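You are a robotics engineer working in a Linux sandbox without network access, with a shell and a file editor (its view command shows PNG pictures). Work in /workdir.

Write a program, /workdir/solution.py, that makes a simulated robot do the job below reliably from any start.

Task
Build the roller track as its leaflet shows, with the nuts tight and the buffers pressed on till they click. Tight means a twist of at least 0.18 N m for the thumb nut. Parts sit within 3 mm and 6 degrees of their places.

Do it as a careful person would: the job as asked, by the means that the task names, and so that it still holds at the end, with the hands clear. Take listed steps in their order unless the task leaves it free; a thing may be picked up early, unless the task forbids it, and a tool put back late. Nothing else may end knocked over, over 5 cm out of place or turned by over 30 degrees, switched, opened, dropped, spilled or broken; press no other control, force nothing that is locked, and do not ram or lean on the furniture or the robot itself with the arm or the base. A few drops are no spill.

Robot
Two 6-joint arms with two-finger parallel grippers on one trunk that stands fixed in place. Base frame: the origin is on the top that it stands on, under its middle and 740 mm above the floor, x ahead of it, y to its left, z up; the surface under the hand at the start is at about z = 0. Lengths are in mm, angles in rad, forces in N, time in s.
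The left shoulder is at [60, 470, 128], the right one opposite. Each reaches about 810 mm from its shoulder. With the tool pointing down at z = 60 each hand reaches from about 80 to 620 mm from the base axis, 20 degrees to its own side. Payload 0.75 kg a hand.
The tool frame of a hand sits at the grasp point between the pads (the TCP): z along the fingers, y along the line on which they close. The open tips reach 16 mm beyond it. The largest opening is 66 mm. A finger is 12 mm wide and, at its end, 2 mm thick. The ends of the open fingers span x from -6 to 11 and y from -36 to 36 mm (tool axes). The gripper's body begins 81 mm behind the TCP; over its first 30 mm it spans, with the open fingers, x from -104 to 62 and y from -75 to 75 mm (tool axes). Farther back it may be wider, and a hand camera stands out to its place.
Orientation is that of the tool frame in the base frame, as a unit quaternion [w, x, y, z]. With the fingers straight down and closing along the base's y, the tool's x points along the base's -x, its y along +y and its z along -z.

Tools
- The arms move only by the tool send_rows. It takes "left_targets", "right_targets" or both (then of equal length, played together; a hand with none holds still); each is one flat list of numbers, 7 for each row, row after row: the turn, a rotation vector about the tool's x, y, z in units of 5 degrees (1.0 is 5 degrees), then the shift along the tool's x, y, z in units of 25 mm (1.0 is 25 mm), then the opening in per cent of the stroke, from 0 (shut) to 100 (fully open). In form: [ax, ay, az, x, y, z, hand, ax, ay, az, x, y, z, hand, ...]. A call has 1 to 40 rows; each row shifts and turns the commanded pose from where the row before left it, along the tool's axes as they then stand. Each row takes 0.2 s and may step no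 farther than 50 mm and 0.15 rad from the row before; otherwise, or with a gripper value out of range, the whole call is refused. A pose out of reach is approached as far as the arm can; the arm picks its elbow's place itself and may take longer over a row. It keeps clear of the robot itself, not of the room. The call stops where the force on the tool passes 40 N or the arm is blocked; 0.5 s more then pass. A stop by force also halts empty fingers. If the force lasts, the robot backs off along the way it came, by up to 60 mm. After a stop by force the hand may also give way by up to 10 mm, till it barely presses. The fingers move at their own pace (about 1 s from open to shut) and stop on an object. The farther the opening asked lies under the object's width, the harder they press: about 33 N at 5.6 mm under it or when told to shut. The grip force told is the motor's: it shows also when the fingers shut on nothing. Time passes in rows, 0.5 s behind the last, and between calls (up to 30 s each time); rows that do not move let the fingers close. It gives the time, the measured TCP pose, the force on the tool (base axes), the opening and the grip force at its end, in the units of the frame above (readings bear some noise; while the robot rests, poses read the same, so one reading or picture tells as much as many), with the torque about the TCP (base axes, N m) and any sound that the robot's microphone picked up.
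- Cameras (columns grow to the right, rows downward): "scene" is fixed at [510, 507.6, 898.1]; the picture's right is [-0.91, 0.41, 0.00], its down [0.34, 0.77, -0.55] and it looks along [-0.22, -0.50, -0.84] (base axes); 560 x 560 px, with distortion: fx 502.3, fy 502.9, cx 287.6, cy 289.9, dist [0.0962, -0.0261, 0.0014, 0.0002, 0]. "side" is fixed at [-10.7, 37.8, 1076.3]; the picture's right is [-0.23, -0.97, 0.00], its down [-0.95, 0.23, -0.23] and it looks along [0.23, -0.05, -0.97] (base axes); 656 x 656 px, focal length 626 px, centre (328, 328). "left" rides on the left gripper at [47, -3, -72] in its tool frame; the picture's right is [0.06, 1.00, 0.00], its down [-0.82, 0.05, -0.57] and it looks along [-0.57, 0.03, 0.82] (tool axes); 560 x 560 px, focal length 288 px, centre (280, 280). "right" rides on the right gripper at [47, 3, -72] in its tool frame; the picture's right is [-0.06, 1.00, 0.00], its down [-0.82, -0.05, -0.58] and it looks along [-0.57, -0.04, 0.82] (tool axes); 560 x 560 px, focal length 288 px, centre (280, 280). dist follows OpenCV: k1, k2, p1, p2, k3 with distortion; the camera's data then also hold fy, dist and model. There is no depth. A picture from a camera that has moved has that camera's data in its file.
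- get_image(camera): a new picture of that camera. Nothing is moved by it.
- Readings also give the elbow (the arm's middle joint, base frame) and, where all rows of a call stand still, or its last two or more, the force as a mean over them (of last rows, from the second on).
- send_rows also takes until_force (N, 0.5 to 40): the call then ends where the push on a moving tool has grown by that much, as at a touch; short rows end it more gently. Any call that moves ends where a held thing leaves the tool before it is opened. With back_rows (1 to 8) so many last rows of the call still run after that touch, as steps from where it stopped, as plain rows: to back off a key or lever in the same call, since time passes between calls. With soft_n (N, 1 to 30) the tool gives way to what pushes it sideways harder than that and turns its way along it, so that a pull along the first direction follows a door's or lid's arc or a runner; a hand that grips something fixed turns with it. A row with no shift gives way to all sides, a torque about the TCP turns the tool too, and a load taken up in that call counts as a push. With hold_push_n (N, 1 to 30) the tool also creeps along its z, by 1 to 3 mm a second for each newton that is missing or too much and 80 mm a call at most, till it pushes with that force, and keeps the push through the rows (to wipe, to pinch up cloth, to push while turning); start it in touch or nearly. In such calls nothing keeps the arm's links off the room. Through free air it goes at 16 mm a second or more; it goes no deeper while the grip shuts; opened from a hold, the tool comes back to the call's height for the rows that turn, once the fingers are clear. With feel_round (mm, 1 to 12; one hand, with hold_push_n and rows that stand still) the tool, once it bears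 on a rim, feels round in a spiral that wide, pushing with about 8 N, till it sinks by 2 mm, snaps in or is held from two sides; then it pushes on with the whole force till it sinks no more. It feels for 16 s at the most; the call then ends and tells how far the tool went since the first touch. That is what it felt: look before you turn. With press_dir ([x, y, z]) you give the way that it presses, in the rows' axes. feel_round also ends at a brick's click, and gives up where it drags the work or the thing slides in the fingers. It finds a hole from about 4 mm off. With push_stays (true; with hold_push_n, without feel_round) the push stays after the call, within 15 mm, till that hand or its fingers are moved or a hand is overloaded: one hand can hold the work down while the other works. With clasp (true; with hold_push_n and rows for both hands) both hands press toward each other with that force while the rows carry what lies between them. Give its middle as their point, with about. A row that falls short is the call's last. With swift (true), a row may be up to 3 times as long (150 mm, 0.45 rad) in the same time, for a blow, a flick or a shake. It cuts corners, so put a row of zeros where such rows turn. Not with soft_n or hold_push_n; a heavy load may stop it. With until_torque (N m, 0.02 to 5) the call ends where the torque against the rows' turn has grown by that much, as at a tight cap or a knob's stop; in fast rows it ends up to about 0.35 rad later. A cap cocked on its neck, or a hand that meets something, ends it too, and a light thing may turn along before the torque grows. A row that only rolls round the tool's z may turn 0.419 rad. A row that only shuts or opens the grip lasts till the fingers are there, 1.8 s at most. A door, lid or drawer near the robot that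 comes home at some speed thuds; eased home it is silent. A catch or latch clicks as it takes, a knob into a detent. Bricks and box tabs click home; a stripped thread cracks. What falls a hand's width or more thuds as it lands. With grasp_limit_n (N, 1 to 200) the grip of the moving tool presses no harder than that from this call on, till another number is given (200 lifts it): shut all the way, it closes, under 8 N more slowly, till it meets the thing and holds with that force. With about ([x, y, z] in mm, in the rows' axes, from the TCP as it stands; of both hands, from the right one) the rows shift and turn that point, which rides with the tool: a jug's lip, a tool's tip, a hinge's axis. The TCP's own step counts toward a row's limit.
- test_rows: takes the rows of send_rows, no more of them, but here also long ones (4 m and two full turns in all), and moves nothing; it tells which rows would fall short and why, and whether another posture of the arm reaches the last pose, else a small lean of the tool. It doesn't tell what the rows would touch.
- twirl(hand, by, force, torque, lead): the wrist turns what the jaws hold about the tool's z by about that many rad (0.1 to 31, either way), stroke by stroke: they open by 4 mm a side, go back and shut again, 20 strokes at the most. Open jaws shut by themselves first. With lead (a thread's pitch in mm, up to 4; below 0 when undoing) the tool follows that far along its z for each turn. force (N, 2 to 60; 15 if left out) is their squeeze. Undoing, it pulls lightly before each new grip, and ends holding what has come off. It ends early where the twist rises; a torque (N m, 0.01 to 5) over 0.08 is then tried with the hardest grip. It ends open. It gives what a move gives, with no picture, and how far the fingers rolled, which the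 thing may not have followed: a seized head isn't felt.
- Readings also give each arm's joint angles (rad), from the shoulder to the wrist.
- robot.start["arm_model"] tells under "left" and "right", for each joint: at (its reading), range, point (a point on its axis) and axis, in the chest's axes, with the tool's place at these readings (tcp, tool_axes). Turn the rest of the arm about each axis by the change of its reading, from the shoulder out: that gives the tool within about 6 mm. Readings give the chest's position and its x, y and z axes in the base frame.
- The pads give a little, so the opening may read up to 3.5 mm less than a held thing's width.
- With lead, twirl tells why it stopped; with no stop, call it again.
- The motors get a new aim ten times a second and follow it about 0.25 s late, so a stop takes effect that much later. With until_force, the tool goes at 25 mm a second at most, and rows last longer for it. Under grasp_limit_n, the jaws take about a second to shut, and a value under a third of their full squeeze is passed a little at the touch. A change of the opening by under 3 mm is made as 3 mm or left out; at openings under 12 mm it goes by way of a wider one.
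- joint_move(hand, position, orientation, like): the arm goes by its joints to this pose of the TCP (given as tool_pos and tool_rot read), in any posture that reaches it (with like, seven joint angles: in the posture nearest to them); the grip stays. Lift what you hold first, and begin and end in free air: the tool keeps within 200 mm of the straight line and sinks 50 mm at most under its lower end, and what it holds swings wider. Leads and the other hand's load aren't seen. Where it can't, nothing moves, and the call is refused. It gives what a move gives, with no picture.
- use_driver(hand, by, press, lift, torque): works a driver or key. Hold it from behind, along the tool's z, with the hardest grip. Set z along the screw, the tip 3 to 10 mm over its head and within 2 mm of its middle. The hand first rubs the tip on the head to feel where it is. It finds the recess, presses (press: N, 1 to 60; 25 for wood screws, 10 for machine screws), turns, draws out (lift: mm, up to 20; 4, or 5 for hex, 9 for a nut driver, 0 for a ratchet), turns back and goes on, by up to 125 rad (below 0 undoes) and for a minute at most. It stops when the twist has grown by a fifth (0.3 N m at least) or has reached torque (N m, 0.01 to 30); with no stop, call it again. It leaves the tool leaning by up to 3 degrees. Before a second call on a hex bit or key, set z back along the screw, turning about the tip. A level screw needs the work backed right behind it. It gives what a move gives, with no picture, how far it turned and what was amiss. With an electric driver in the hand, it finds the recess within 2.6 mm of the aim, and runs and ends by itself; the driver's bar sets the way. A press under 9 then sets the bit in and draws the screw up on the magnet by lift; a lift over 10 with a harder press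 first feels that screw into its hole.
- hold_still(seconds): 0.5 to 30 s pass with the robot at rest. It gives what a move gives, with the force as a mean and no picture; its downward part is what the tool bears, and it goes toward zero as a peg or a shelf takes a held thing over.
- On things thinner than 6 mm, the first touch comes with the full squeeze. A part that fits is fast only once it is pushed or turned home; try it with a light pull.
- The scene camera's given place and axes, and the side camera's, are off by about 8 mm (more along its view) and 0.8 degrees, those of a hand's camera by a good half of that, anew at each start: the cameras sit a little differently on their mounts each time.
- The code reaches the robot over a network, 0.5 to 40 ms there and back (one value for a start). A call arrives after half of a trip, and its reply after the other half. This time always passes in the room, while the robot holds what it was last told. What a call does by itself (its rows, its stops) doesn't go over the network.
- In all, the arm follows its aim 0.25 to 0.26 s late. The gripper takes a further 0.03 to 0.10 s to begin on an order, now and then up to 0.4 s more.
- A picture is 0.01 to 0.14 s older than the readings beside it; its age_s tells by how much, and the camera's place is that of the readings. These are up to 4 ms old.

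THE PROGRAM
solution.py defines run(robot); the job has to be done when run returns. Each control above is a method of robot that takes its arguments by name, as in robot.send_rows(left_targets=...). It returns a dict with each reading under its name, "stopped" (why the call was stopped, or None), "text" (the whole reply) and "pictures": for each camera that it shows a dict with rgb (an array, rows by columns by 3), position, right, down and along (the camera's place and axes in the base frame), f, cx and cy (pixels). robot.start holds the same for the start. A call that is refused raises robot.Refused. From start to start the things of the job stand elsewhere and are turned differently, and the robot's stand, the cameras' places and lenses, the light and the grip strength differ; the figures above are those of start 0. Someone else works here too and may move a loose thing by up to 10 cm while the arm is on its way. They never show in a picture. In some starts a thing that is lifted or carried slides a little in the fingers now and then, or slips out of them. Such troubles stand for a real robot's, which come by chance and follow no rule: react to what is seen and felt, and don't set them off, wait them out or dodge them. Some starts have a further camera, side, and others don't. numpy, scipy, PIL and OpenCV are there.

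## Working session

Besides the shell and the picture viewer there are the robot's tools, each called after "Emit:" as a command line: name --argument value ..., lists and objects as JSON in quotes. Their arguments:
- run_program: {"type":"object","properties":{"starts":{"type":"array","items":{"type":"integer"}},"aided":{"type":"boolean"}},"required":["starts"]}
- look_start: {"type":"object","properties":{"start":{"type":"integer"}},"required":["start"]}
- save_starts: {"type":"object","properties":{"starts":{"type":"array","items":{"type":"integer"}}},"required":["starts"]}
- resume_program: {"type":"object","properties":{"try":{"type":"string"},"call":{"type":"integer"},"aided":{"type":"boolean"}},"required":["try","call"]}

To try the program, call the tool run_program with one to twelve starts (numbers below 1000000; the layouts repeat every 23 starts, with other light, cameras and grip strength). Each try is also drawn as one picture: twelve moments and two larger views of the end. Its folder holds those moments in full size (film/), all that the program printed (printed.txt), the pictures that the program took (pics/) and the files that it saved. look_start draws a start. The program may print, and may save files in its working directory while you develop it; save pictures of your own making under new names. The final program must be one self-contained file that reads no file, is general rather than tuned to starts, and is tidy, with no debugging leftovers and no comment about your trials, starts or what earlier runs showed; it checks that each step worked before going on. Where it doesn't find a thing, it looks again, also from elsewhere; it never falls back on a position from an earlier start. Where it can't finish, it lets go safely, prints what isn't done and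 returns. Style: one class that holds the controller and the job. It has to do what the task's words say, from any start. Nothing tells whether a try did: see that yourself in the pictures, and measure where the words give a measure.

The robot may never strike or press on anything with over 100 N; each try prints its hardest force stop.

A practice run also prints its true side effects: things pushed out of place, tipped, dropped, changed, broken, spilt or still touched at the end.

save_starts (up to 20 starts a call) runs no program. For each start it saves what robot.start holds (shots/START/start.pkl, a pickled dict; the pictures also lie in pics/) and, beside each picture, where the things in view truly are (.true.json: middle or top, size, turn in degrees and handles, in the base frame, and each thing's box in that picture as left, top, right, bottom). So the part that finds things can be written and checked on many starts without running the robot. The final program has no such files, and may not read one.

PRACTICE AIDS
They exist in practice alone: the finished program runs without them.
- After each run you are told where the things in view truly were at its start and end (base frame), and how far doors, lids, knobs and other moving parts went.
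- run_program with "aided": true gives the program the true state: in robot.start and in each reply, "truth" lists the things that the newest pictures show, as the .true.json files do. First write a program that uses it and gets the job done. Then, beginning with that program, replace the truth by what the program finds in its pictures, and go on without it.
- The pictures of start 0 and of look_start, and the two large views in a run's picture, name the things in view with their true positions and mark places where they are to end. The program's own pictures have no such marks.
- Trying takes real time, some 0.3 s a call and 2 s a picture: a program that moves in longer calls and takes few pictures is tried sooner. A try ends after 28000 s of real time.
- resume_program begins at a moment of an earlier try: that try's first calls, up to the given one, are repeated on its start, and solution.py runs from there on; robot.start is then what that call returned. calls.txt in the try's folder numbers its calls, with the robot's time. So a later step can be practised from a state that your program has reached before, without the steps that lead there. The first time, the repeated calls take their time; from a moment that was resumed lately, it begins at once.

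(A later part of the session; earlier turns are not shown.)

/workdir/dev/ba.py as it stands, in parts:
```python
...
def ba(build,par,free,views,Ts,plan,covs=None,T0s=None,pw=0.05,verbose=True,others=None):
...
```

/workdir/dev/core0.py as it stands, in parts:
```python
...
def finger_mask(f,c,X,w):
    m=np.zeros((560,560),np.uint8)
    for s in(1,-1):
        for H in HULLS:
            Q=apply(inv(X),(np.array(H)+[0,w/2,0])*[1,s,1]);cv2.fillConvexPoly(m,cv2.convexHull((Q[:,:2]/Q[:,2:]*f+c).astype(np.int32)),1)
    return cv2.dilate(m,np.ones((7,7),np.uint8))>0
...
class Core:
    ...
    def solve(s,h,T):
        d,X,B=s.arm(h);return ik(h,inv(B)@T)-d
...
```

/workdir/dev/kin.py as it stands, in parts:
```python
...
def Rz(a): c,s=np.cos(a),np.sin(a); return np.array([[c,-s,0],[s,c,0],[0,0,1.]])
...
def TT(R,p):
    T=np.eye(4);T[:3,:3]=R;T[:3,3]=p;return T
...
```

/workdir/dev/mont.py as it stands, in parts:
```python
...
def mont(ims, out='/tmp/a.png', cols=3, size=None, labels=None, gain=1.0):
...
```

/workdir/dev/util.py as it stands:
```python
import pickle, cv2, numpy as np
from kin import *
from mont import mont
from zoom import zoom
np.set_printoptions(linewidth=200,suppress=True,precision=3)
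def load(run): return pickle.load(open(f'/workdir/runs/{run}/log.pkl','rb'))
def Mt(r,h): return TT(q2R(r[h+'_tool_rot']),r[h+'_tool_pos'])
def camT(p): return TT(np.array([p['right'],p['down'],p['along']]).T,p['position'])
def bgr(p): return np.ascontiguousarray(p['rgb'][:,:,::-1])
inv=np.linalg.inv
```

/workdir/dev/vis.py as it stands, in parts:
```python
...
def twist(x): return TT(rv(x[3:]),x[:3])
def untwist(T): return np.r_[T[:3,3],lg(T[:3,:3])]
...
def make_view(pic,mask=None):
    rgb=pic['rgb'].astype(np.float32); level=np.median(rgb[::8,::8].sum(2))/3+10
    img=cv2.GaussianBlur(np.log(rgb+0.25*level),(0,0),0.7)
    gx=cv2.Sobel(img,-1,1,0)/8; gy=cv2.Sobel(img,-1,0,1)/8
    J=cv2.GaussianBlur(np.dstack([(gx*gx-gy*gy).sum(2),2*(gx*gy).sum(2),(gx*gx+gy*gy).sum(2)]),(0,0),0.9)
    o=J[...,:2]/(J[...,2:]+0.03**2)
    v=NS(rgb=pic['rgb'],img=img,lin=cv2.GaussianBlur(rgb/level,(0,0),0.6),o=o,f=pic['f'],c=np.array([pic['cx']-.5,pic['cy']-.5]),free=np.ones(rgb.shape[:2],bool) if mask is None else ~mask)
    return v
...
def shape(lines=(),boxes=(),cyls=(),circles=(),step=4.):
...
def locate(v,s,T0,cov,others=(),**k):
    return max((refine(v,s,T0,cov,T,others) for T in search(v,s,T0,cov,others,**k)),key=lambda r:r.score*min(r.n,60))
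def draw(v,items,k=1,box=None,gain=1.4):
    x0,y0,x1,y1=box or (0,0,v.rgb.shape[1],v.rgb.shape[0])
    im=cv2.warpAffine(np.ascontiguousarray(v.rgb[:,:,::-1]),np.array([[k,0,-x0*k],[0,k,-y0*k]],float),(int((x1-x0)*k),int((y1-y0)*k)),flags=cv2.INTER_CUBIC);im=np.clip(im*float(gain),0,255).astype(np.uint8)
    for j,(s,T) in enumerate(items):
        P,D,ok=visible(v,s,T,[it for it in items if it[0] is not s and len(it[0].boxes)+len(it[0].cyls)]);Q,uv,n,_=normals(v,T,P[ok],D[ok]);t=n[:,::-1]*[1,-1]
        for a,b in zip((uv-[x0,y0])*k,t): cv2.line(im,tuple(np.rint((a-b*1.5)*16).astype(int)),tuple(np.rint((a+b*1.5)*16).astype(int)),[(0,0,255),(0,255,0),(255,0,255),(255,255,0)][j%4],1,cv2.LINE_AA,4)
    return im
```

```bash
cd /workdir/dev; cat mont.py zoom.py; python -c "
from util import *
L=load('007_start1')
for i,e in enumerate(L):
    if e['kind']=='pic': print(i,e['h'],e['tag'],e['T'][:3,3].round())
"; cat ../runs/007_start1/printed.txt | head -120; cat ../shots/1/pics/*scene.true.json | head -c 3000
```

```text
import cv2, numpy as np, sys, glob, os
def mont(ims, out='/tmp/a.png', cols=3, size=None, labels=None, gain=1.0):
    o=[]
    for i,im in enumerate(ims):
        lab=labels[i] if labels else None
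        if isinstance(im,str):
            lab=lab or os.path.basename(im); im=cv2.imread(im)
        if size: im=cv2.resize(im,(size,int(size*im.shape[0]/im.shape[1])),interpolation=cv2.INTER_AREA if size<im.shape[1] else cv2.INTER_CUBIC)
        im=np.clip(im*float(gain),0,255).astype(np.uint8)
        if lab: cv2.putText(im,str(lab),(3,14),0,0.5,(0,255,0),1)
        o.append(im)
    h=max(i.shape[0] for i in o); w=max(i.shape[1] for i in o)
    o=[np.pad(i,((0,h-i.shape[0]),(0,w-i.shape[1]),(0,0))) for i in o]
    while len(o)%cols: o.append(np.zeros_like(o[0]))
    cv2.imwrite(out,np.vstack([np.hstack(o[r:r+cols]) for r in range(0,len(o),cols)]))
if __name__=='__main__':
    cols=int(sys.argv[1]); size=int(sys.argv[2])
    mont(sys.argv[3:],cols=cols,size=size,gain=1.4)
import cv2, numpy as np, sys
def zoom(f,x0,y0,x1,y1,k,gain=1.4,grid=20):
    im=cv2.imread(f) if isinstance(f,str) else f
    M=np.array([[k,0,-x0*k+k/2],[0,k,-y0*k+k/2]],float)
    o=cv2.warpAffine(im,M,(int((x1-x0)*k),int((y1-y0)*k)),flags=cv2.INTER_CUBIC)
    o=np.clip(o*float(gain),0,255).astype(np.uint8)
    if grid:
        for x in range(-(-x0//grid)*grid,x1,grid):
            X=int((x-x0)*k+k/2); cv2.line(o,(X,0),(X,6),(0,255,0)); cv2.putText(o,str(x),(X-10,17),0,0.38,(0,255,0))
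        for y in range(-(-y0//grid)*grid,y1,grid):
            Y=int((y-y0)*k+k/2); cv2.line(o,(0,Y),(6,Y),(0,255,0)); cv2.putText(o,str(y),(8,Y+4),0,0.38,(0,255,0))
    return o
2 left finger [231. 338. 328.]
4 left finger [230. 338. 328.]
8 right finger [ 230. -336.  330.]
10 right finger [ 230. -336.  330.]
13 left cal [205.   9. 331.]
15 left cal [172.   8. 261.]
17 left cal [ 93. -46. 221.]
19 left cal [174.  68. 316.]
21 left cal [185.  34. 235.]
23 left cal [267.  44. 244.]
25 left cal [161.  13. 215.]
27 left cal [167. -54. 243.]
30 right cal [ 206. -125.  332.]
32 right cal [ 167. -203.  273.]
34 right cal [  97. -150.  234.]
36 right cal [ 183. -108.  321.]
38 right cal [ 181. -236.  249.]
40 right cal [274. -68. 245.]
42 right cal [ 151. -221.  226.]
44 right cal [ 162. -153.  240.]
49 left grip [257. 223. 264.]
52 left grip [257. 223. 264.]
55 left grip [257. 223. 264.]
58 left grip [257. 223. 264.]
64 right rail [ 372. -157.  289.]
67 right rail [ 335. -175.  216.]
70 right rail [ 412. -184.  226.]
73 right rail [ 346. -186.  188.]
76 right rail [ 320. -127.  183.]
80 right stand [ 401. -368.  325.]
83 right stand [ 280. -369.  256.]
86 right stand [ 340. -426.  270.]
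89 right stand [ 387. -408.  301.]
92 right stand [ 440. -429.  270.]
95 right stand [ 465. -388.  272.]
98 right stand [ 394. -444.  266.]
101 right stand [ 322. -368.  267.]
104 right stand [ 348. -314.  268.]
107 right stand [ 394. -299.  271.]
110 right stand [ 201. -368.  216.]
114 right leaf [ 350. -185.  337.]
117 right leaf [ 331. -247.  300.]
mount left 0.95 [ 48.1   -2.68 -81.44]
mount left 0.97 [ 48.06  -2.64 -81.45]
mount right 0.99 [ 49.63   3.56 -77.12]
mount right 0.98 [ 49.62   3.49 -77.14]
left [206.  11. 238.] 0.92 511 [ 1.6 -7.9 11.6 -1.9 -1.  -1.4] [0.]
left [183.  -3. 186.] 0.88 556 [-0.3  0.3  0.1  0.2  0.1 -0.2] [0.4]
left [137. -46. 157.] 0.88 608 [-0.2 -1.4  0.2 -0.3 -0.   0. ] [2.1]
left [189.  61. 229.] 0.84 747 [ 0.2 -1.1  0.3 -0.1 -0.  -0.1] [1.6]
left [185.   0. 170.] 0.88 554 [ 0.4 -0.2 -0.1  0.1 -0.   0. ] [1.7]
left [237.  43. 158.] 0.85 489 [-0.3  0.1 -0.4 -0.  -0.  -0. ] [0.8]
left [177. -26. 157.] 0.86 618 [-0.1  0.4  0.2  0.2 -0.   0. ] [3.8]
left [183. -88. 158.] 0.88 558 [-0.2 -0.2 -0.3  0.   0.   0. ] [1.8]
right [ 211. -127.  238.] 0.91 653 [  1.6 -16.2  11.5  -3.3  -0.1  -5.3] [0.]
right [ 184. -193.  186.] 0.89 659 [ 0.6  0.5  0.7 -0.  -0.  -0. ] [0.8]
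right [ 141. -150.  157.] 0.9 631 [ 0.3 -0.4  0.  -0.  -0.1  0. ] [0.7]
right [194. -97. 229.] 0.89 701 [-0.4  0.7 -0.1  0.1  0.1  0.1] [1.3]
right [ 184. -195.  170.] 0.89 701 [-0.3 -0.2  0.2  0.1  0.1  0. ] [1.]
right [244. -55. 158.] 0.91 667 [-0.1  0.4  0.3 -0.   0.   0.1] [1.9]
right [ 175. -169.  157.] 0.9 592 [ 0.5 -0.1 -0.2  0.  -0.1 -0. ] [3.5]
right [ 187. -108.  158.] 0.89 559 [-0.   0.4  0.2  0.   0.  -0. ] [1.3]
[1.8 2.1 1.1 3.2 3.  1.7 4.1 1.7 0.4 0.5 0.8 1.  3.2 1.5 3.6 1.3] [[   0.61404615    0.68318611    0.16635048   -2.96472922   -0.60535951    1.73358878]
 [   5.8450756    -2.54524686   12.29307144    0.14648535    0.09318494    0.06457831]
 [   8.38009366 -153.83397187 -310.9210543    -0.00600601   -0.60441517   -0.07502876]
 [   2.08746374    0.12528702   -0.13101657   -6.45503092   -1.25891931   -8.05267873]
 [  -0.29094879    1.54981727   11.93277994   -0.25904231    0.0322569    -0.13590352]
 [  -9.05475935  154.00665405 -313.75287186   -0.38400837    0.06224695    0.25571411]] [[  0.11570515   0.9932836    0.         190.87406426]
 [ -0.9932836    0.11570515   0.         -99.4796712 ]
 [  0.           0.           1.           0.        ]
 [  0.           0.           0.           1.        ]]
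skip rail 0
skip rail -60
   0 [ 3.5  8.7 -3.8 -1.1  1.6 -0.5] e [ -3.   57.6 -77.9  14.1  51.3   3.5] lag [ -3.   53.6 -78.9  17.1  51.3   3.5]
   1 [ 1.8  0.2  1.2 -0.2  0.2 -0.4] e [ -3.5   7.4 -15.6   0.9  13.5   3.5] lag [ -6.6  61.  -94.5  18.1  64.8   7. ]
   2 [ 0.9 -1.4 -0.5  0.5 -0.2 -0. ] e [ -3.5  -9.5  16.8   0.8 -16.7  -3.1] lag [-10.1  51.5 -77.7  17.9  48.2   3.9]
   3 [ 0.4  0.6  6.3  0.2 -0.1 -0.1] e [ -0.3  -3.5 -15.6   0.1  14.8   1.9] lag [-10.4  15.5 -67.   17.2  49.1  -0.3]
   4 [ 0.9  1.7  3.2  0.3 -0.2 -0.1] e [  0.1   1.7 -13.4   0.2   6.2   1.9] lag [-10.   17.2 -84.8  17.3  55.3  -0.3]
   5 [ 0.6  0.6  0.   0.1 -0.  -0.1] e [-0.4  1.7 -2.7  0.1 -0.6  1.6] lag [-10.5  42.5 -87.6  17.2  54.7  -0.6]
   6 [ 0.4  0.3 -0.4  0.  -0.  -0.1] e [-0.4  1.5 -0.9  0.1 -1.   1.6] lag [-10.5  44.  -88.5  17.2  54.3  -0.6]
   7 [ 0.1  0.3 -0.8 -0.   0.  -0.1] e [-0.1  1.6  0.1  0.5 -1.3  1.7] lag [-10.2  45.7 -88.4  17.6  53.9  -0.5]
   0 [  0.1   0.3 -10.8  -0.    0.   -0.1] e [ -0.    6.6  25.9   0.5 -32.    1.7] lag [-10.2  45.7 -88.4  17.6  53.9  -0.5]
   1 [-0.5 -0.9 -4.2 -0.5  0.4 -0.3] e [-0.4  6.7  3.4  0.8  1.1  4. ] lag [-10.5  52.4 -66.8  17.9  47.5   1.8]
   2 [-0.5 -1.   0.7 -0.1  0.1  0.1] e [-0.2 -2.5  1.7  0.3  3.5 -1.8] lag [-10.4  49.9 -65.1  17.4  50.    4. ]
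   3 [ 0.7  1.2  1.1  0.5 -0.3  0.3] e [-0.1 -2.9  1.   0.4 -8.  -5.1] lag [-10.2  19.7 -64.1  17.5  47.2   0.7]
   4 [ 0.3  1.4  3.   0.4 -0.3  0.2] e [ 1.1 -3.  -5.4 -0.2 -0.4 -3.2] lag [ -9.   16.7 -69.5  17.   44.4  -5.9]
   5 [ 0.9 -1.6  0.9 -0.1  0.  -0.4] e [-3.1 -2.8  1.3 -0.4  2.9  4.7] lag [ -4.1  13.9 -80.4  16.8  47.6  -1.2]
   6 [ 1.6 -1.1 -1.1 -0.1  0.  -0.2] e [-4.1  1.2  1.8 -0.2 -1.6  0.1] lag [-12.   15.1 -67.   17.   51.3   3.6]
   7 [-0.5  0.4 -0.4 -0.1  0.   0.1] e [ 1.2  1.6 -1.4  0.1  1.3 -0.5] lag [-10.8  43.2 -68.4  17.2  46.8   2.9]
   8 [-0.1 -0.3 -2.3 -0.1  0.1  0.1] e [-0.1  1.8  4.8  0.1 -4.3 -2.4] lag [ -4.2  45.1 -76.   17.2  48.4   1. ]

   0 [-3.7 -3.4  2.4  0.7  0.2  0.6] e [  0.4 -23.   24.9   8.1 -10.8 -12.2] lag [ -6.1   8.1 -50.3  17.7  38.9 -11.6]
   1 [-0.5  0.4 -0.  -0.1  0.4 -0.2] e [-0.8  3.4 -4.7  5.1  5.9  2.1] lag [ -7.3  11.5 -55.   22.7  44.8  -9.5]
   2 [ 0.2 -1.2 -4.  -0.4  0.1 -0. ] e [-1.   4.8  6.8 -1.6 -4.9 -0.4] lag [-10.   43.6 -67.7  21.1  47.4  -0.8]
   3 [-0.6 -1.9 -1.9 -0.4  0.2  0.2] e [-0.8  1.   5.1 -0.1  2.3 -4.4] lag [-10.8  44.6 -53.8  15.6  45.6  -4.8]
   4 [-0.4 -0.1  0.7  0.2 -0.1 -0.2] e [ 0.5 -4.   3.4  0.7 -3.3  4.1] lag [-10.3  40.6 -50.4  16.3  47.6  -4.1]
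   5 [-0.3  0.9  1.5  0.4 -0.  -0.1] e [ 0.4 -3.7  0.   2.7 -3.1  1.2] lag [-10.4  13.9 -50.4  18.3  39.7   0.4]
   6 [-0.6  0.5  2.8  0.2  0.   0.1] e [ 1.3 -3.5 -4.8  1.3  5.9 -0.8] lag [ -9.5  10.4 -55.2  21.5  45.6  -1.7]
   7 [ 1.2 -0.4  0.1  0.3 -0.1  0.1] e [-3.2 -2.7  3.5  0.8 -5.9 -4.6] lag [ -7.3   7.7 -64.   22.3  44.8  -5.4]
   8 [ 0.6 -0.9 -0.9  0.1 -0.   0. ] e [-2.1 -1.6  5.3 -0.1 -4.8 -2.8] lag [-13.1   6.1 -48.3  21.4  36.4 -11.6]
   0 [  0.6  -0.9 -10.9   0.1  -0.    0. ] e [ -2.1   8.1  26.2  -0.1 -35.4  -2.8] lag [-13.1   6.1 -48.3  21.4  36.4 -11.6]
   1 [-0.9 -1.  -1.2 -0.5  0.2 -0.2] e [ 0.9  2.8  0.1 -0.   6.3  4.3] lag [-12.2  41.3 -48.2  21.5  42.7  -7.3]
   2 [-0.3 -0.3  1.  -0.2 -0.  -0.2] e [ 1.1 -0.7 -2.4 -1.7  5.7  4.5] lag [ -5.1  40.7 -50.7  19.8  54.1   1.8]
   3 [ 0.9  0.8  1.1  0.3 -0.1 -0.2] e [-1.5 -0.6 -3.   0.9 -1.   1.4] lag [ -6.6  40.8 -66.5  18.1  53.2   3.2]
   4 [ 0.2  0.1  0.2  0.1  0.  -0. ] e [-0.8 -0.9  0.4  1.1 -1.5 -1. ] lag [-12.6  40.5 -66.   18.3  52.7   0.8]

   0 [ 2.3  2.7 -5.4 -0.8  0.  -0. ] e [  3.7  23.2 -17.2  -8.6   5.    5.9] lag [ -5.6  50.4 -75.   10.8  52.3   3.2]
   1 [-1.4  1.4 -0.3 -0.   0.2 -0.2] e [ 3.7  2.4 -2.6  1.6  2.6  7.7] lag [ -1.9  52.7 -77.6  12.4  54.9  10.9]
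   2 [-1.1 -0.  -0.1  0.  -0.   0.2] e [ 1.7 -2.6  4.1  0.2 -1.8 -2.5] lag [ -0.2  50.1 -73.4  18.5  53.1   8.4]
   3 [-0.1 -0.6  0.1 -0.2 -0.3  0.1] e [ 1.8 -2.8  4.1 -5.7 -2.4  0.8] lag [  1.5  21.3 -55.3  12.7  43.7  -0.4]
   4 [ 1.1 -0.   3.   0.1 -0.3 -0.1] e [-0.4 -2.5 -6.3 -3.5  4.7  2.5] lag [  1.2  18.8 -61.6   8.7  48.4   1.3]
   5 [ 1.   0.9  0.8  0.4 -0.2 -0.2] e [-1.1 -1.8  0.1  1.4 -6.8  2.7] lag [  0.4  17.  -72.5  10.1  47.    7.2]
   6 [-1.2 -0.1  0.2 -0.1 -0.   0. ] e [ 2.6 -2.1  2.6 -1.6  0.6  2.3] lag [ -4.2  14.9 -70.   12.1  44.4   9.5]
   7 [-0.5 -0.4  0.4 -0.1  0.2  0. ] e [-0.3 -0.3 -1.1  1.5  4.3 -1.5] lag [ -0.4  14.6 -59.7  11.1  48.2   8. ]
   8 [0.4 0.  0.6 0.1 0.  0.1] e [-1.2 -0.5 -1.3  1.4  0.4 -2.5] lag [ -1.3  14.4 -72.7  15.   53.3   7.1]
   0 [ 0.4  0.  -9.4  0.1  0.   0.1] e [ -1.2   6.6  21.8   1.4 -29.9  -2.5] lag [ -1.3  14.4 -72.7  15.   53.3   7.1]
   1 [-0.8  0.1 -3.2 -0.2  0.  -0.1] e [ 2.1  2.7  6.6 -1.3 -6.6  3.3] lag [ -3.5  47.7 -53.5  13.7  40.3   4.2]
   2 [-0.3 -0.2  0.6 -0.2  0.2 -0. ] e [ 0.1  1.4 -4.1  0.4  7.3  0.7] lag [  0.9  49.1 -57.6  10.9  47.6   8.6]
   3 [ 0.3  0.2  1.2  0.2 -0.2 -0. ] e [-0.2 -2.4 -0.2 -0.  -1.6  0.5] lag [  0.5  46.7 -70.1  10.4  50.7   8.5]
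   4 [-0.2 -0.4  0.3  0.1 -0.  -0.1] e [-0.4 -2.5  2.8  0.3 -1.4  0.5] lag [  0.4  20.4 -67.   10.7  43.7   8.4]
   5 [ 0.3 -0.3  1.6  0.1  0.  -0. ] e [-1.4 -1.9 -2.3  1.3  3.2 -1.3] lag [ -0.7  18.5 -58.2  11.8  46.9   6.6]
   6 [ 1.1  0.9  1.7  0.4 -0.3  0. ] e [-0.9 -2.2 -2.3  0.6 -3.8 -1.2] lag [ -5.1  16.3 -71.5  14.   48.6   6.7]
   7 [-1.4 -1.1 -0.5 -0.3  0.3  0.2] e [ 0.6 -0.6  2.5  0.4  5.4 -2.9] lag [ -4.5  15.7 -69.   13.9  49.4   5. ]
   8 [ 0.3  0.6 -0.6  0.2 -0.2  0.1] e [ 0.1 -0.5  2.7  0.5 -7.1 -1.7] lag [  0.9  15.8 -54.2  13.9  46.2   1.2]

   0 [-3.2 -2.5 -2.8 -0.4  0.3 -0.3] e [ 3.8 -3.9 13.   0.1  0.2  9.8] lag [  2.1  29.5 -49.6  12.   50.4  15.2]
   1 [-0.2 -0.7 -2.1 -0.2  0.1  0.3] e [-0.4  2.6  5.6 -1.1 -4.9 -5.8] lag [  1.8  25.6 -44.   10.8  45.3   9.4]
   2 [ 0.7  0.4 -0.3  0.   0.  -0.1] e [-2.   2.9 -1.3  0.6 -1.8 -1.2] lag [  0.1  49.9 -45.3  12.6  41.    2. ]
   3 [-0.8  0.2  0.3  0.1 -0.2 -0.2] e [ 5.  -4.2  2.2 -1.7 -1.6  8.4] lag [  0.9  45.6 -58.3  10.2  39.4  11.7]
   4 [-1.2 -0.4 -0.5 -0.3  0.   0.4] e [ 5.6 -0.4  2.1 -3.1  2.4 -0.8] lag [  9.4  23.2 -45.1   5.4  41.8  11.9]
   5 [ 0.6  0.2 -0.9 -0.2  0.3 -0.1] e [-3.2  7.2 -2.5  1.9  0.7 -1.6] lag [  6.2  30.7 -47.6   7.4  49.3  11.1]
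   6 [0.6 0.4 0.5 0.3 0.  0.1] e [-3.8 -0.6 -1.2  3.5 -1.5 -7.4] lag [ -4.2  50.1 -60.8  14.7  47.1   5.3]
   7 [-0.9  0.   0.7  0.3 -0.2  0.1] e [ 3.  -7.5  3.4  0.3 -2.2  1.4] lag [ -1.2  43.2 -57.4  15.   39.1   4.6]
   8 [-0.5 -0.8 -0.2 -0.3 -0.1 -0.2] e [ 3.6 -0.6  1.3 -4.8  2.6  8.8] lag [  8.2  22.6 -45.1   9.9  41.7  12.1]
   0 [ -0.5  -0.8 -10.2  -0.3  -0.1  -0.2] e [  3.7  13.7  25.9  -4.8 -36.3   8.8] lag [  8.2  22.6 -45.1   9.9  41.7  12.1]
   1 [ 0.2 -0.7 -0.7  0.   0.   0.2] e [-3.5 -0.1  2.6  0.8 -2.  -7.6] lag [  4.7  44.1 -42.5  10.6  39.4   4.4]
   2 [ 0.  -0.5 -0.   0.1  0.   0.1] e [-2.8 -1.7  1.4  1.6 -0.3 -6. ] lag [ -3.5  42.4 -41.1  11.4  39.1  -4.5]
   3 [-0.1  0.8  1.2  0.2 -0.1 -0.4] e [ 2.  -2.2 -2.5  1.   1.6  8.5] lag [ -1.5  19.2 -43.6  14.4  41.    4. ]
   4 [ 0.6  0.  -1.2 -0.4  0.2  0.1] e [-0.4  8.8 -2.7 -1.7  1.7 -0.7] lag [  3.9  27.9 -59.4  11.8  48.6   7.4]
   5 [ 0.2 -0.  -0.1  0.1 -0.   0. ] e [-1.2 -0.4  0.5  0.7 -1.2 -1.9] lag [  3.   47.  -58.9  10.1  47.4   6.2]

[190.8, -282.5, 153.0] [190.8, -282.5, 153.1] 0.6999999999999886 time: 215.0
left_tool_pos: [222.7, 338.9, 224.1]
left_tool_rot: [-0.148, -0.017, 0.988, -0.045]
left_contact_force: [1.2, -1.8, -2.6]
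left_wrist_torque: [-0.05, -0.07, 0.0]
left_grip_width: 66.1
left_
right hand would fall short: row 8, 9, 10, 11, 12 (row 8: the arm is stretched; short by 49.0 mm and 0.0 rad; no clear posture reaches the last pose from here)
time: 217.1
left_tool_pos: [222.7, 338.9, 224.1]
left_tool_rot: [-0.148, -0.017, 0.988, -0.045]
left_contact_force: [0.7, -0.5, -0.7]
left_wrist_torque: [-0.08, -0.1, -0.01]
left_grip_width: 66.1
left_grip_force: 0.0
left_joint angles: [0.471, -0.365, 0.0, 1.986, 0.22, 1.742, 0.518]
left_elbow: [14.1, 493.1, 429.9]
right_tool_pos: [347.1, -305.0, 384.0]
right_tool_rot: [-0.034, 0.053, 0.998, 0.009]
right_contact_force: [-4.6, -1.6, -4.7]
right_wrist_torque: [0.02, -0.09, 0.01]
{"time_s": 0.0, "things": [{"name": "track frame", "centre": [189.0, -99.0, 38.0], "size": [337.0, 174.0, 76.0], "yaw": -83.0, "tilt": 0, "foot_top_z": [0.0, 76.0], "box": [295, 264, 413, 396]}, {"name": "steel roller", "centre": [229.0, 248.0, 22.0], "size": [28.0, 149.0, 28.0], "yaw": 20.0, "tilt": 11, "foot_top_z": [6.0, 38.0], "box": [235, 400, 259, 460]}, {"name": "steel roller", "centre": [311.0, 278.0, 22.0], "size": [28.0, 149.0, 28.0], "yaw": 20.0, "tilt": 11, "foot_top_z": [6.0, 38.0], "box": [185, 390, 217, 453]}, {"name": "brake roller", "centre": [187.0, 232.0, 22.0], "size": [28.0, 149.0, 28.0], "yaw": 20.0, "tilt": 11, "foot_top_z": [6.0, 38.0]}, {"name": "steel roller", "centre": [394.0, 308.0, 22.0], "size": [28.0, 149.0, 28.0], "yaw": 20.0, "tilt": 11, "foot_top_z": [6.0, 38.0], "box": [136, 386, 172, 448]}, {"name": "steel roller", "centre": [270.0, 263.0, 22.0], "size": [28.0, 149.0, 28.0], "yaw": 20.0, "tilt": 11, "foot_top_z": [6.0, 38.0], "box": [210, 394, 240, 456]}, {"name": "brake roller", "centre": [353.0, 293.0, 22.0], "size": [28.0, 149.0, 28.0],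 "yaw": 20.0, "tilt": 11, "foot_top_z": [6.0, 38.0], "box": [161, 388, 195, 451]}, {"name": "guide rail", "centre": [421.0, -63.0, 9.0], "size": [272.0, 22.0, 18.0], "yaw": -90.0, "tilt": 0, "foot_top_z": [0.0, 18.0], "box": [243, 272, 284, 311]}, {"name": "guide rail", "centre": [491.0, -40.0, 9.0], "size": [272.0, 22.0, 18.0], "yaw": -86.0, "tilt": 0, "foot_top_z": [0.0, 18.0], "box": [210, 268, 249, 302]}, {"name": "stop plate", "centre": [399.0, -333.0, 45.0], "size": [150.0, 6.0, 78.0], "yaw": -97.0, "tilt": 0, "foot_top_z": [6.0, 84.0], "box": [296, 213, 332, 266]}, {"name": "route flag", "centre": [386.0, -439.0, 66.0], "size": [46.0, 5.0, 120.0], "yaw": -97.0, "tilt": 0, "foot_top_z": [6.0, 126.0], "box": [332, 190, 345, 230]}, {"name": "rubber buffer", "centre": [365.0, -146.0, 11.0], "size": [22.0, 22.0, 40.0], "yaw": 29.0, "tilt": 90, "foot_top_z": [0.0, 22.0], "box": [284, 286, 296, 304]}, {"name": "thumb nut", "centre": [238.0, -417.0, 9.0], "size": [27.0, 27.0, 18.0], "yaw": -23.0, "tilt": 0, "foot_top_z": [0.0, 18.0], "box": [382, 247, 393, 257]}, {"name": "thumb nut", "centre": [256.0, -488.0, 9.0], "size": [27.0, 27.0, 18.0], "yaw": -133.0, "tilt": 0, "foot_top_z": [0.0, 18.0], "box": [386, 232, 397, 242]}, {"name": "rubber buffer", "centre": [483.0, -266.0, 11.0], "size": [22.0, 22.0, 40.0], "yaw": -36.0, "tilt": 90, "foot_top_z": [0.0, 22.0], "box": [264, 248, 279, 263]}, {"name": "thumb nut", "centre": [141.0, -323.0, 9.0], "size": [27.0, 27.0, 18.0], "yaw": -80.0, "tilt": 0, "foot_top_z": [0.0, 18.0], "box": [405, 276, 417, 287]}]}
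```

View /workdir/start0/pics/000_scene.png

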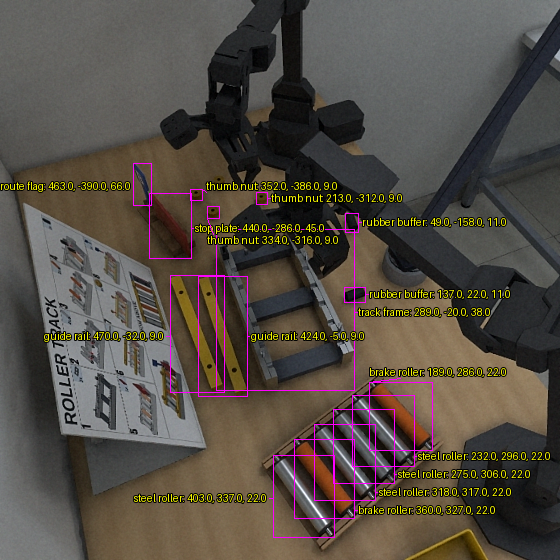

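```bash
cd /workdir/dev; python -c "
from util import *
L=load('007_start1')
I=[49,52,55,58,64,67,70,73,76]
mont([bgr(L[i]['pic']) for i in I],labels=[str(i) for i in I],gain=1.4)
I=[80,83,86,89,92,95,98,101,104,107,110,114]
mont([bgr(L[i]['pic']) for i in I],labels=[str(i) for i in I],gain=1.4,cols=4,size=460,out='/tmp/b.png')
"
```

```text
(no output)
```

View /tmp/a.png

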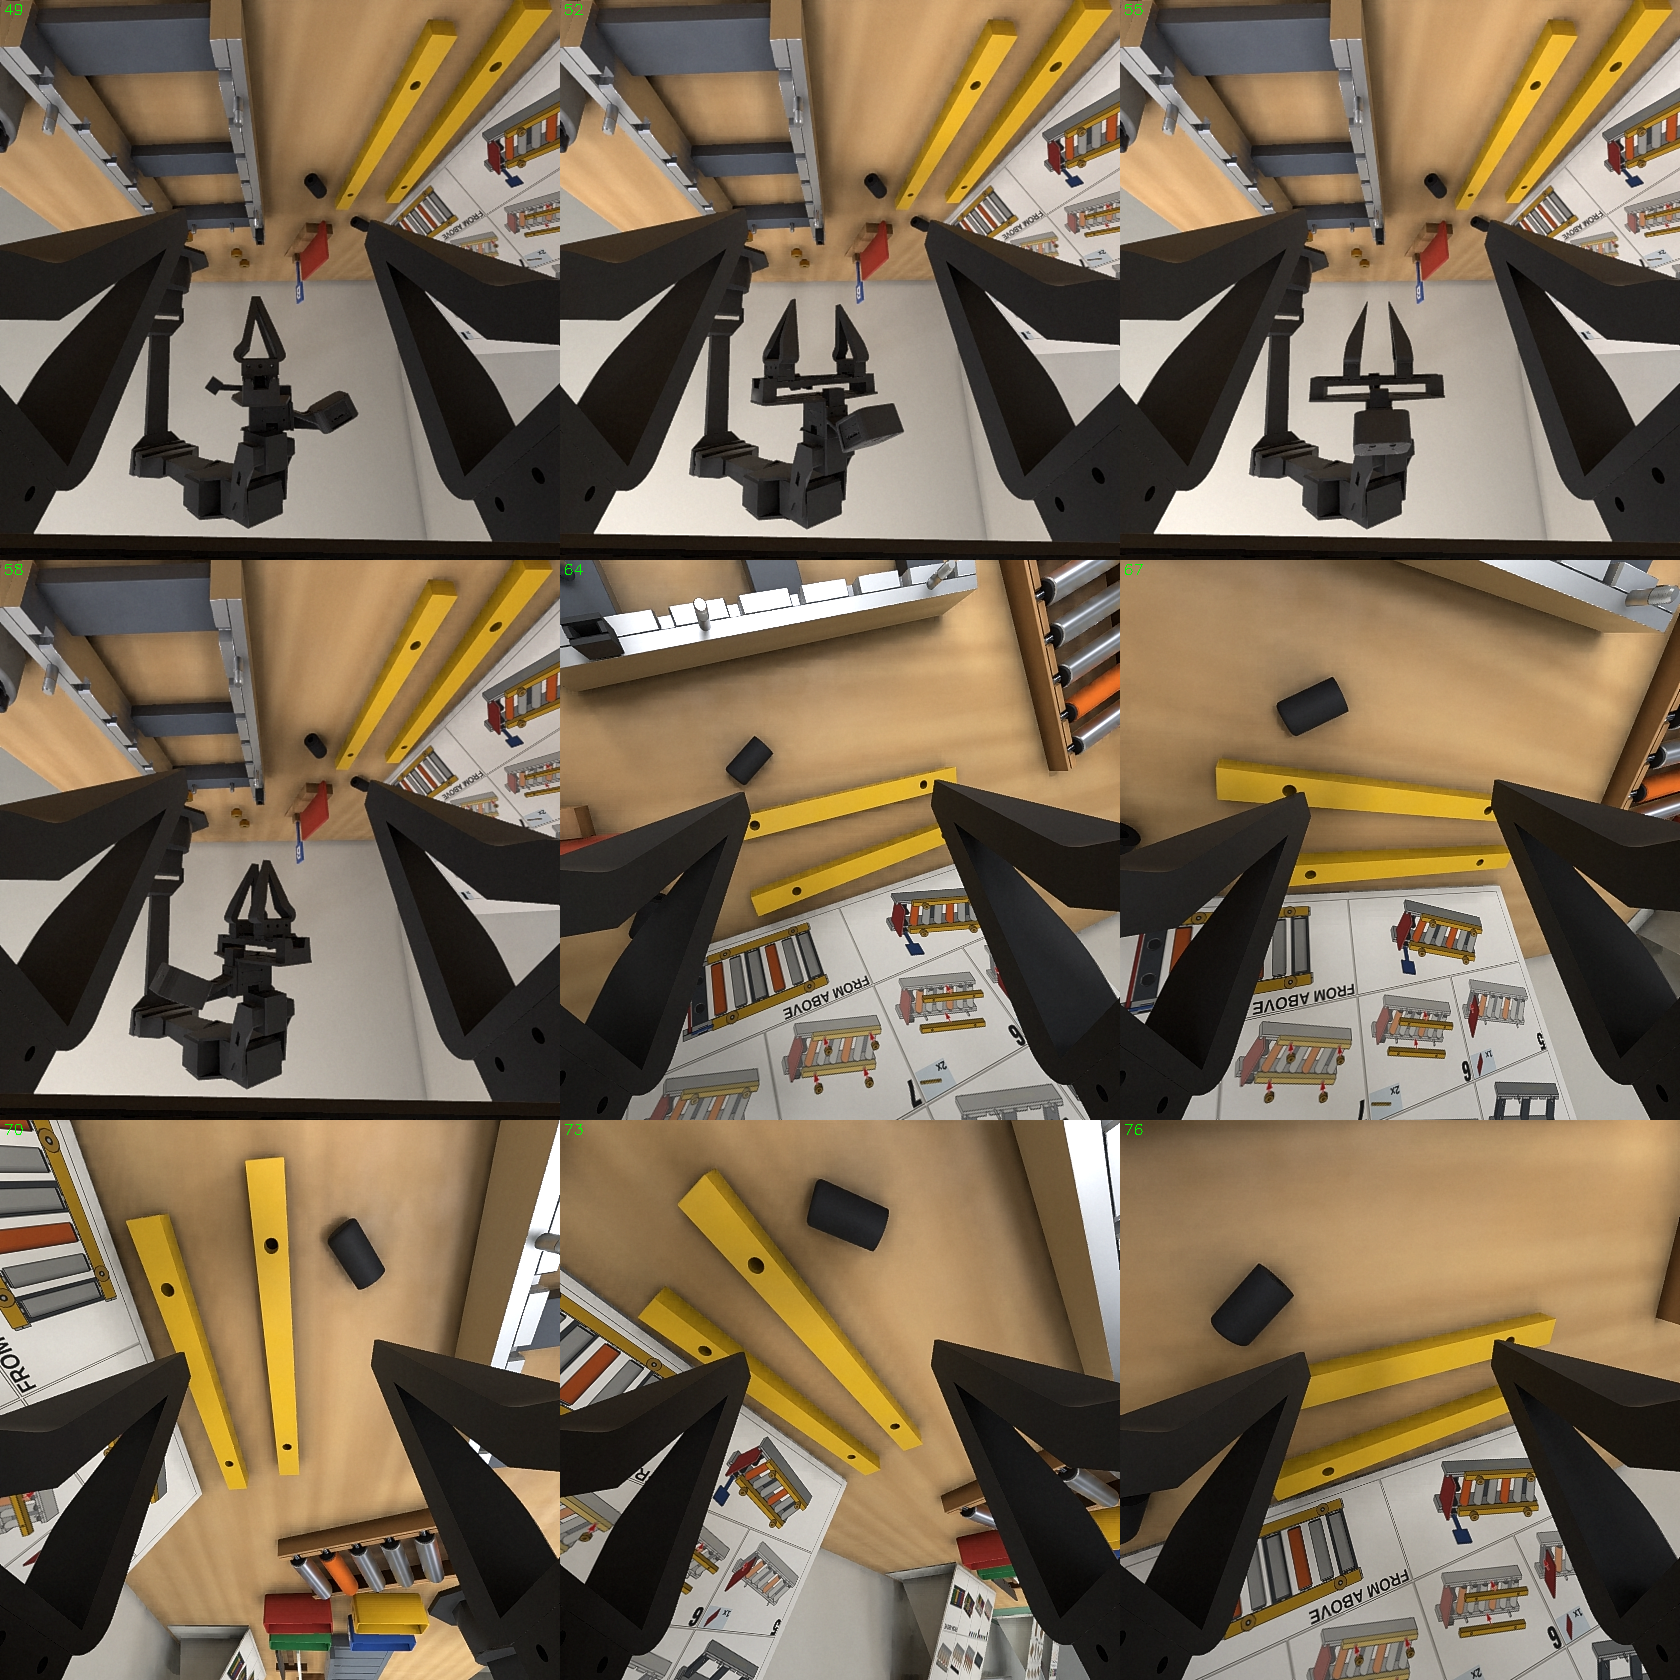

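View /tmp/b.png

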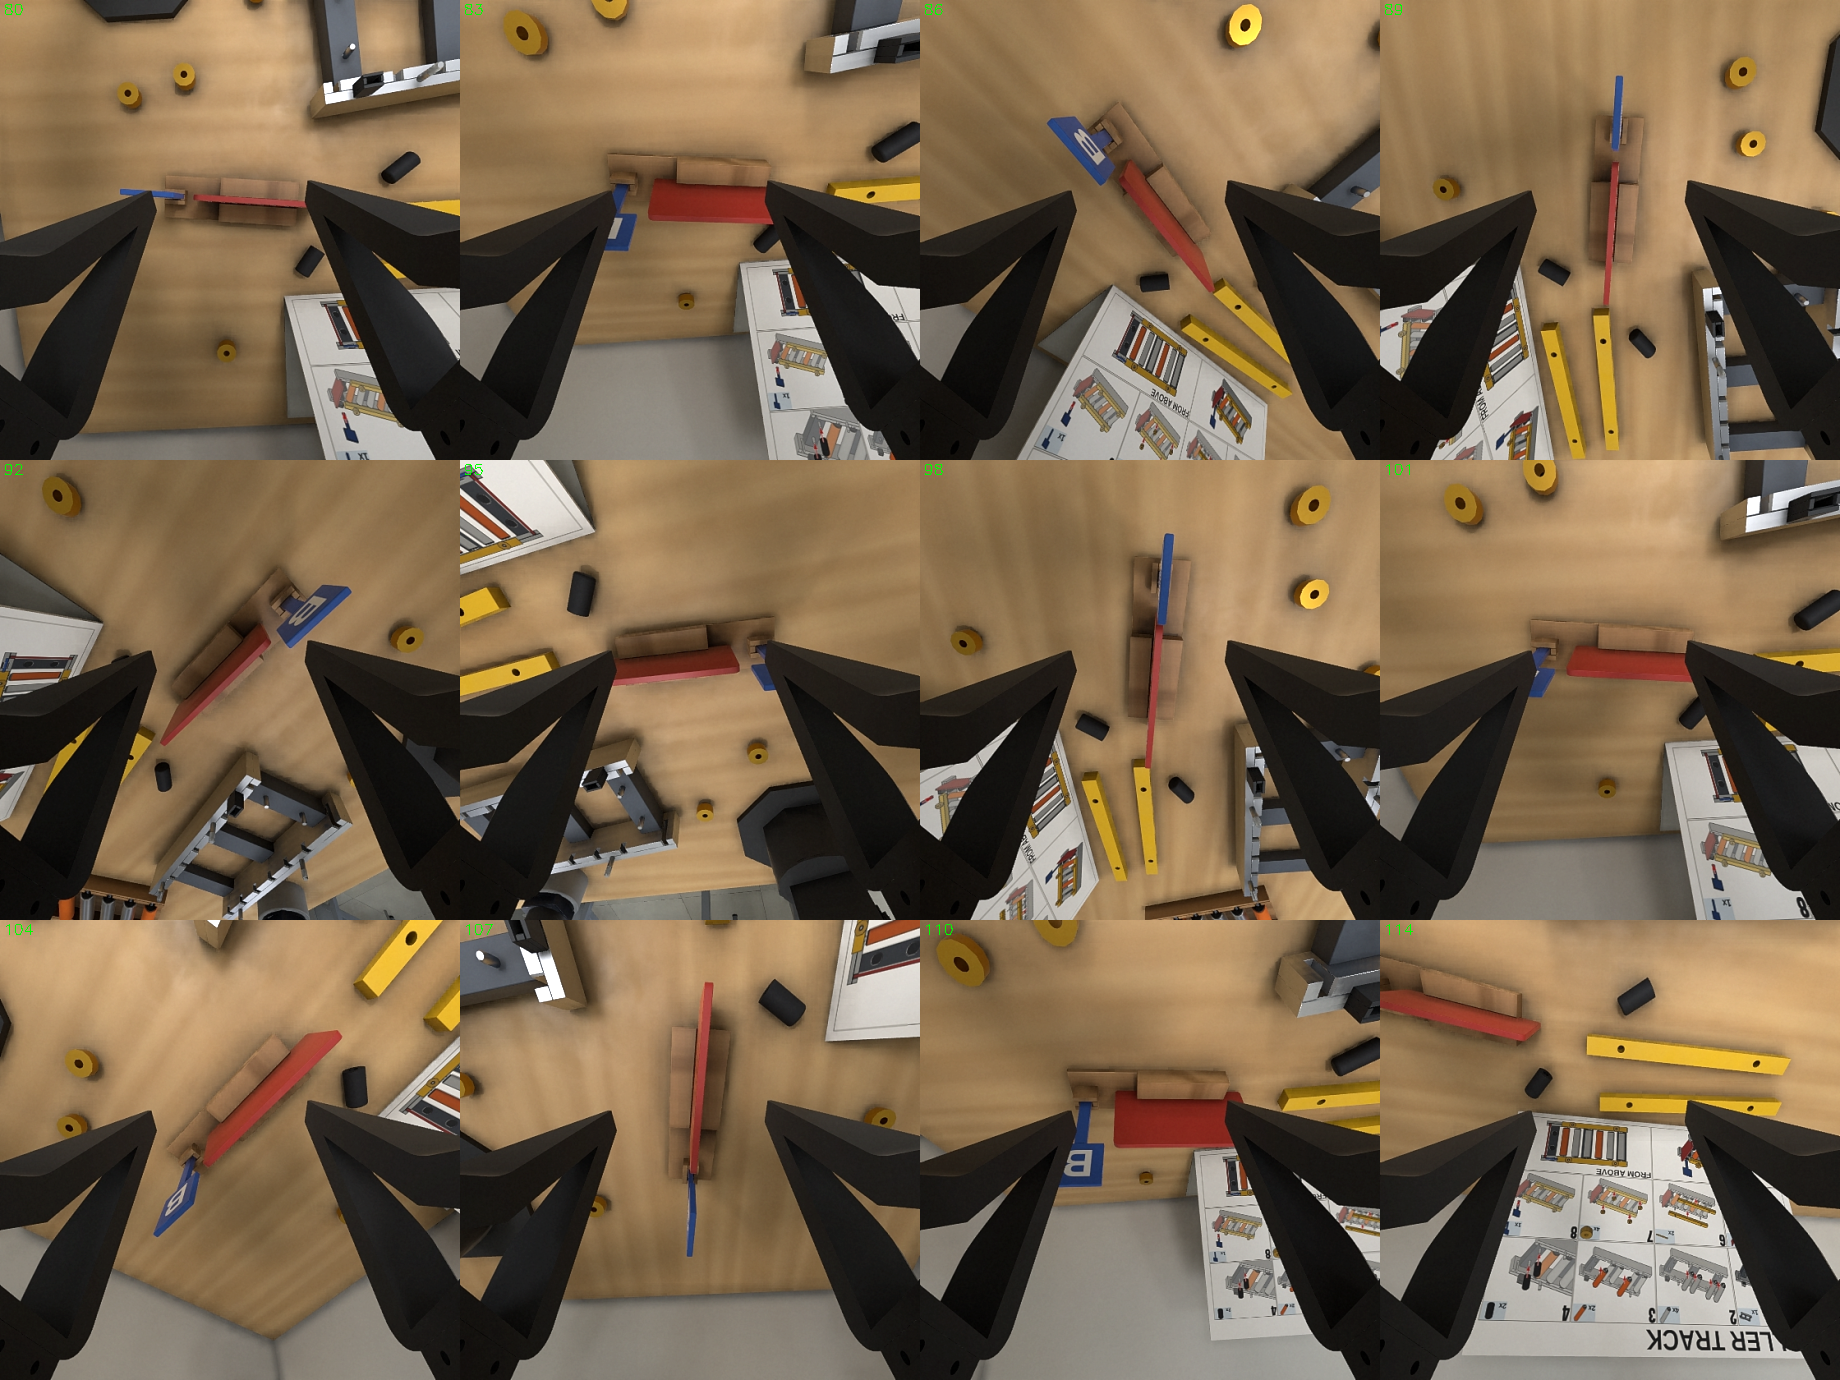

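```bash
cd /workdir/dev; cat > geo.py <<'E'
from core0 import *
from util import *
from ba import ba
def views(run,idx):
    L=load(run);V=[]
    for i in idx:
        e=L[i];v=make_view(e['pic'],finger_mask(e['pic']['f'],279.5,e['X'],e['w']));v.T=e['T'];v.i=i;v.e=e;V.append(v)
    return V
def boxlines(a,b,step=4.):
    L=[];c=np.array([a,b],float)
    for k in range(3):
        for i in(0,1):
            for j in(0,1):
                p=np.zeros(3);p[(k+1)%3]=c[i,(k+1)%3];p[(k+2)%3]=c[j,(k+2)%3];q=p.copy();p[k]=c[0,k];q[k]=c[1,k];L.append((p,q,step if isinstance(step,int) else step[k]))
    return L
def joint(build,par,free,V,W,cov=np.diag([.4]*3+[.002]*3)**2,plan=((6,3),(4,1.5),(3,1),(2,.7),(2,.6))):
    # object pose as parameters tx,ty,yaw of the shape; the views are held near the calibrated places
    T0=[inv(v.T)@W for v in V]
    return ba(build,par,free,V,list(T0),plan,[cov]*len(V),T0)
def ray(v,uv,z):
    d=v.T[:3,:3]@np.r_[(np.array(uv)-v.c)/v.f,1];return v.T[:3,3]+d*(z-v.T[2,3])/d[2]
def tri(obs):
    A=np.zeros((3,3));b=np.zeros(3)
    for v,uv in obs:
        d=v.T[:3,:3]@np.r_[(np.array(uv)-v.c)/v.f,1];d/=np.linalg.norm(d);M=np.eye(3)-np.outer(d,d);A+=M;b+=M@v.T[:3,3]
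    return np.linalg.solve(A,b)
E
cat > g1.py <<'E'
from geo import *
V=views('007_start1',[64,67,70,73,76,114,89,98])
def rail(p):
    p=NS(**p)
    return shape(boxlines((-p.L,-p.W,0),(p.L,p.W,p.H),(50,4,4)),[((-p.L,-p.W,0),(p.L,p.W,p.H))],[],[(2,(p.a,p.ya,p.H),p.ra,12),(2,(p.b,p.yb,p.H),p.rb,12)])
par=dict(L=136,W=11,H=18,a=92,b=-92,ra=4.5,rb=4.5,ya=0,yb=0)
ims=[]
for c,y in(((421,-63),-90),((491,-40),-86)):
    W=TT(Rz(np.radians(y)),[*c,0]);cov=np.diag([3,3,.3,.002,.002,.02])**2
    Ts=[locate(v,rail(par),inv(v.T)@W,cov) for v in V]
    for v,r in zip(V,Ts): print(v.i,round(r.score,2),r.n,(untwist(inv(W)@v.T@r.T)*[1,1,1,57,57,57]).round(1))
    W=W@twist(np.median([untwist(inv(W)@v.T@r.T) for v,r in zip(V,Ts)],0)*[1,1,0,0,0,1])
    p,Ts=joint(rail,par,list(par),V,W)
    ims+=[draw(V[k],[(rail(p),Ts[k])],2,(80,0,480,400)) for k in(2,3)]
mont(ims,cols=2)
E
python g1.py
```

```text
64 0.79 146 [ 2.1  1.5 -0.2  0.  -0.   0.5]
67 0.87 134 [ 0.   0.5 -0.1  0.   0.   0.6]
70 0.91 186 [ 1.1  2.  -0.4  0.  -0.1  0.6]
73 0.84 190 [ 0.3  1.3 -0.8  0.  -0.   0.5]
76 0.91 106 [ 3.7  0.3 -0.2  0.  -0.   0.5]
114 0.9 187 [ 1.4  1.3 -0.3  0.  -0.1  0.6]
89 0.83 198 [ 2.8  2.  -0.3  0.1 -0.1  0.5]
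98 0.83 198 [ 3.8  2.2 -0.2  0.1 -0.1  0.4]
6 3 rms 1.557 hit 0.815 min 0.71
4 1.5 rms 0.668 hit 0.885 min 0.78
3 1 rms 0.413 hit 0.891 min 0.81
2 0.7 rms 0.296 hit 0.903 min 0.81
2 0.6 rms 0.269 hit 0.902 min 0.81
{'L': 134.65, 'W': 10.89, 'H': 16.95, 'a': 91.15, 'b': -91.35, 'ra': 4.56, 'rb': 4.34, 'ya': 0.01, 'yb': -0.02}
64 0.93 143 [ 0.   0.8 -0.1  0.   0.   0.4]
67 0.9 154 [ 1.1 -0.5 -0.3  0.  -0.1  0.4]
70 0.87 190 [ 0.4  1.3 -0.5  0.  -0.1  0.4]
73 0.86 179 [ 0.4  0.4 -0.7  0.  -0.1  0.2]
76 0.94 123 [-0.1 -0.8 -0.1 -0.   0.   0.4]
114 0.87 157 [ 0.5  0.8 -0.3  0.  -0.1  0.3]
89 0.91 193 [ 2.6  1.1 -0.2  0.  -0.1  0.3]
98 0.91 198 [ 3.7  1.3 -0.3  0.  -0.1  0.2]
6 3 rms 1.792 hit 0.83 min 0.79
4 1.5 rms 0.457 hit 0.921 min 0.88
3 1 rms 0.277 hit 0.932 min 0.91
2 0.7 rms 0.232 hit 0.933 min 0.92
2 0.6 rms 0.223 hit 0.932 min 0.92
{'L': 135.48, 'W': 10.96, 'H': 17.12, 'a': 92.04, 'b': -90.4, 'ra': 4.51, 'rb': 4.23, 'ya': -0.02, 'yb': -0.1}
```

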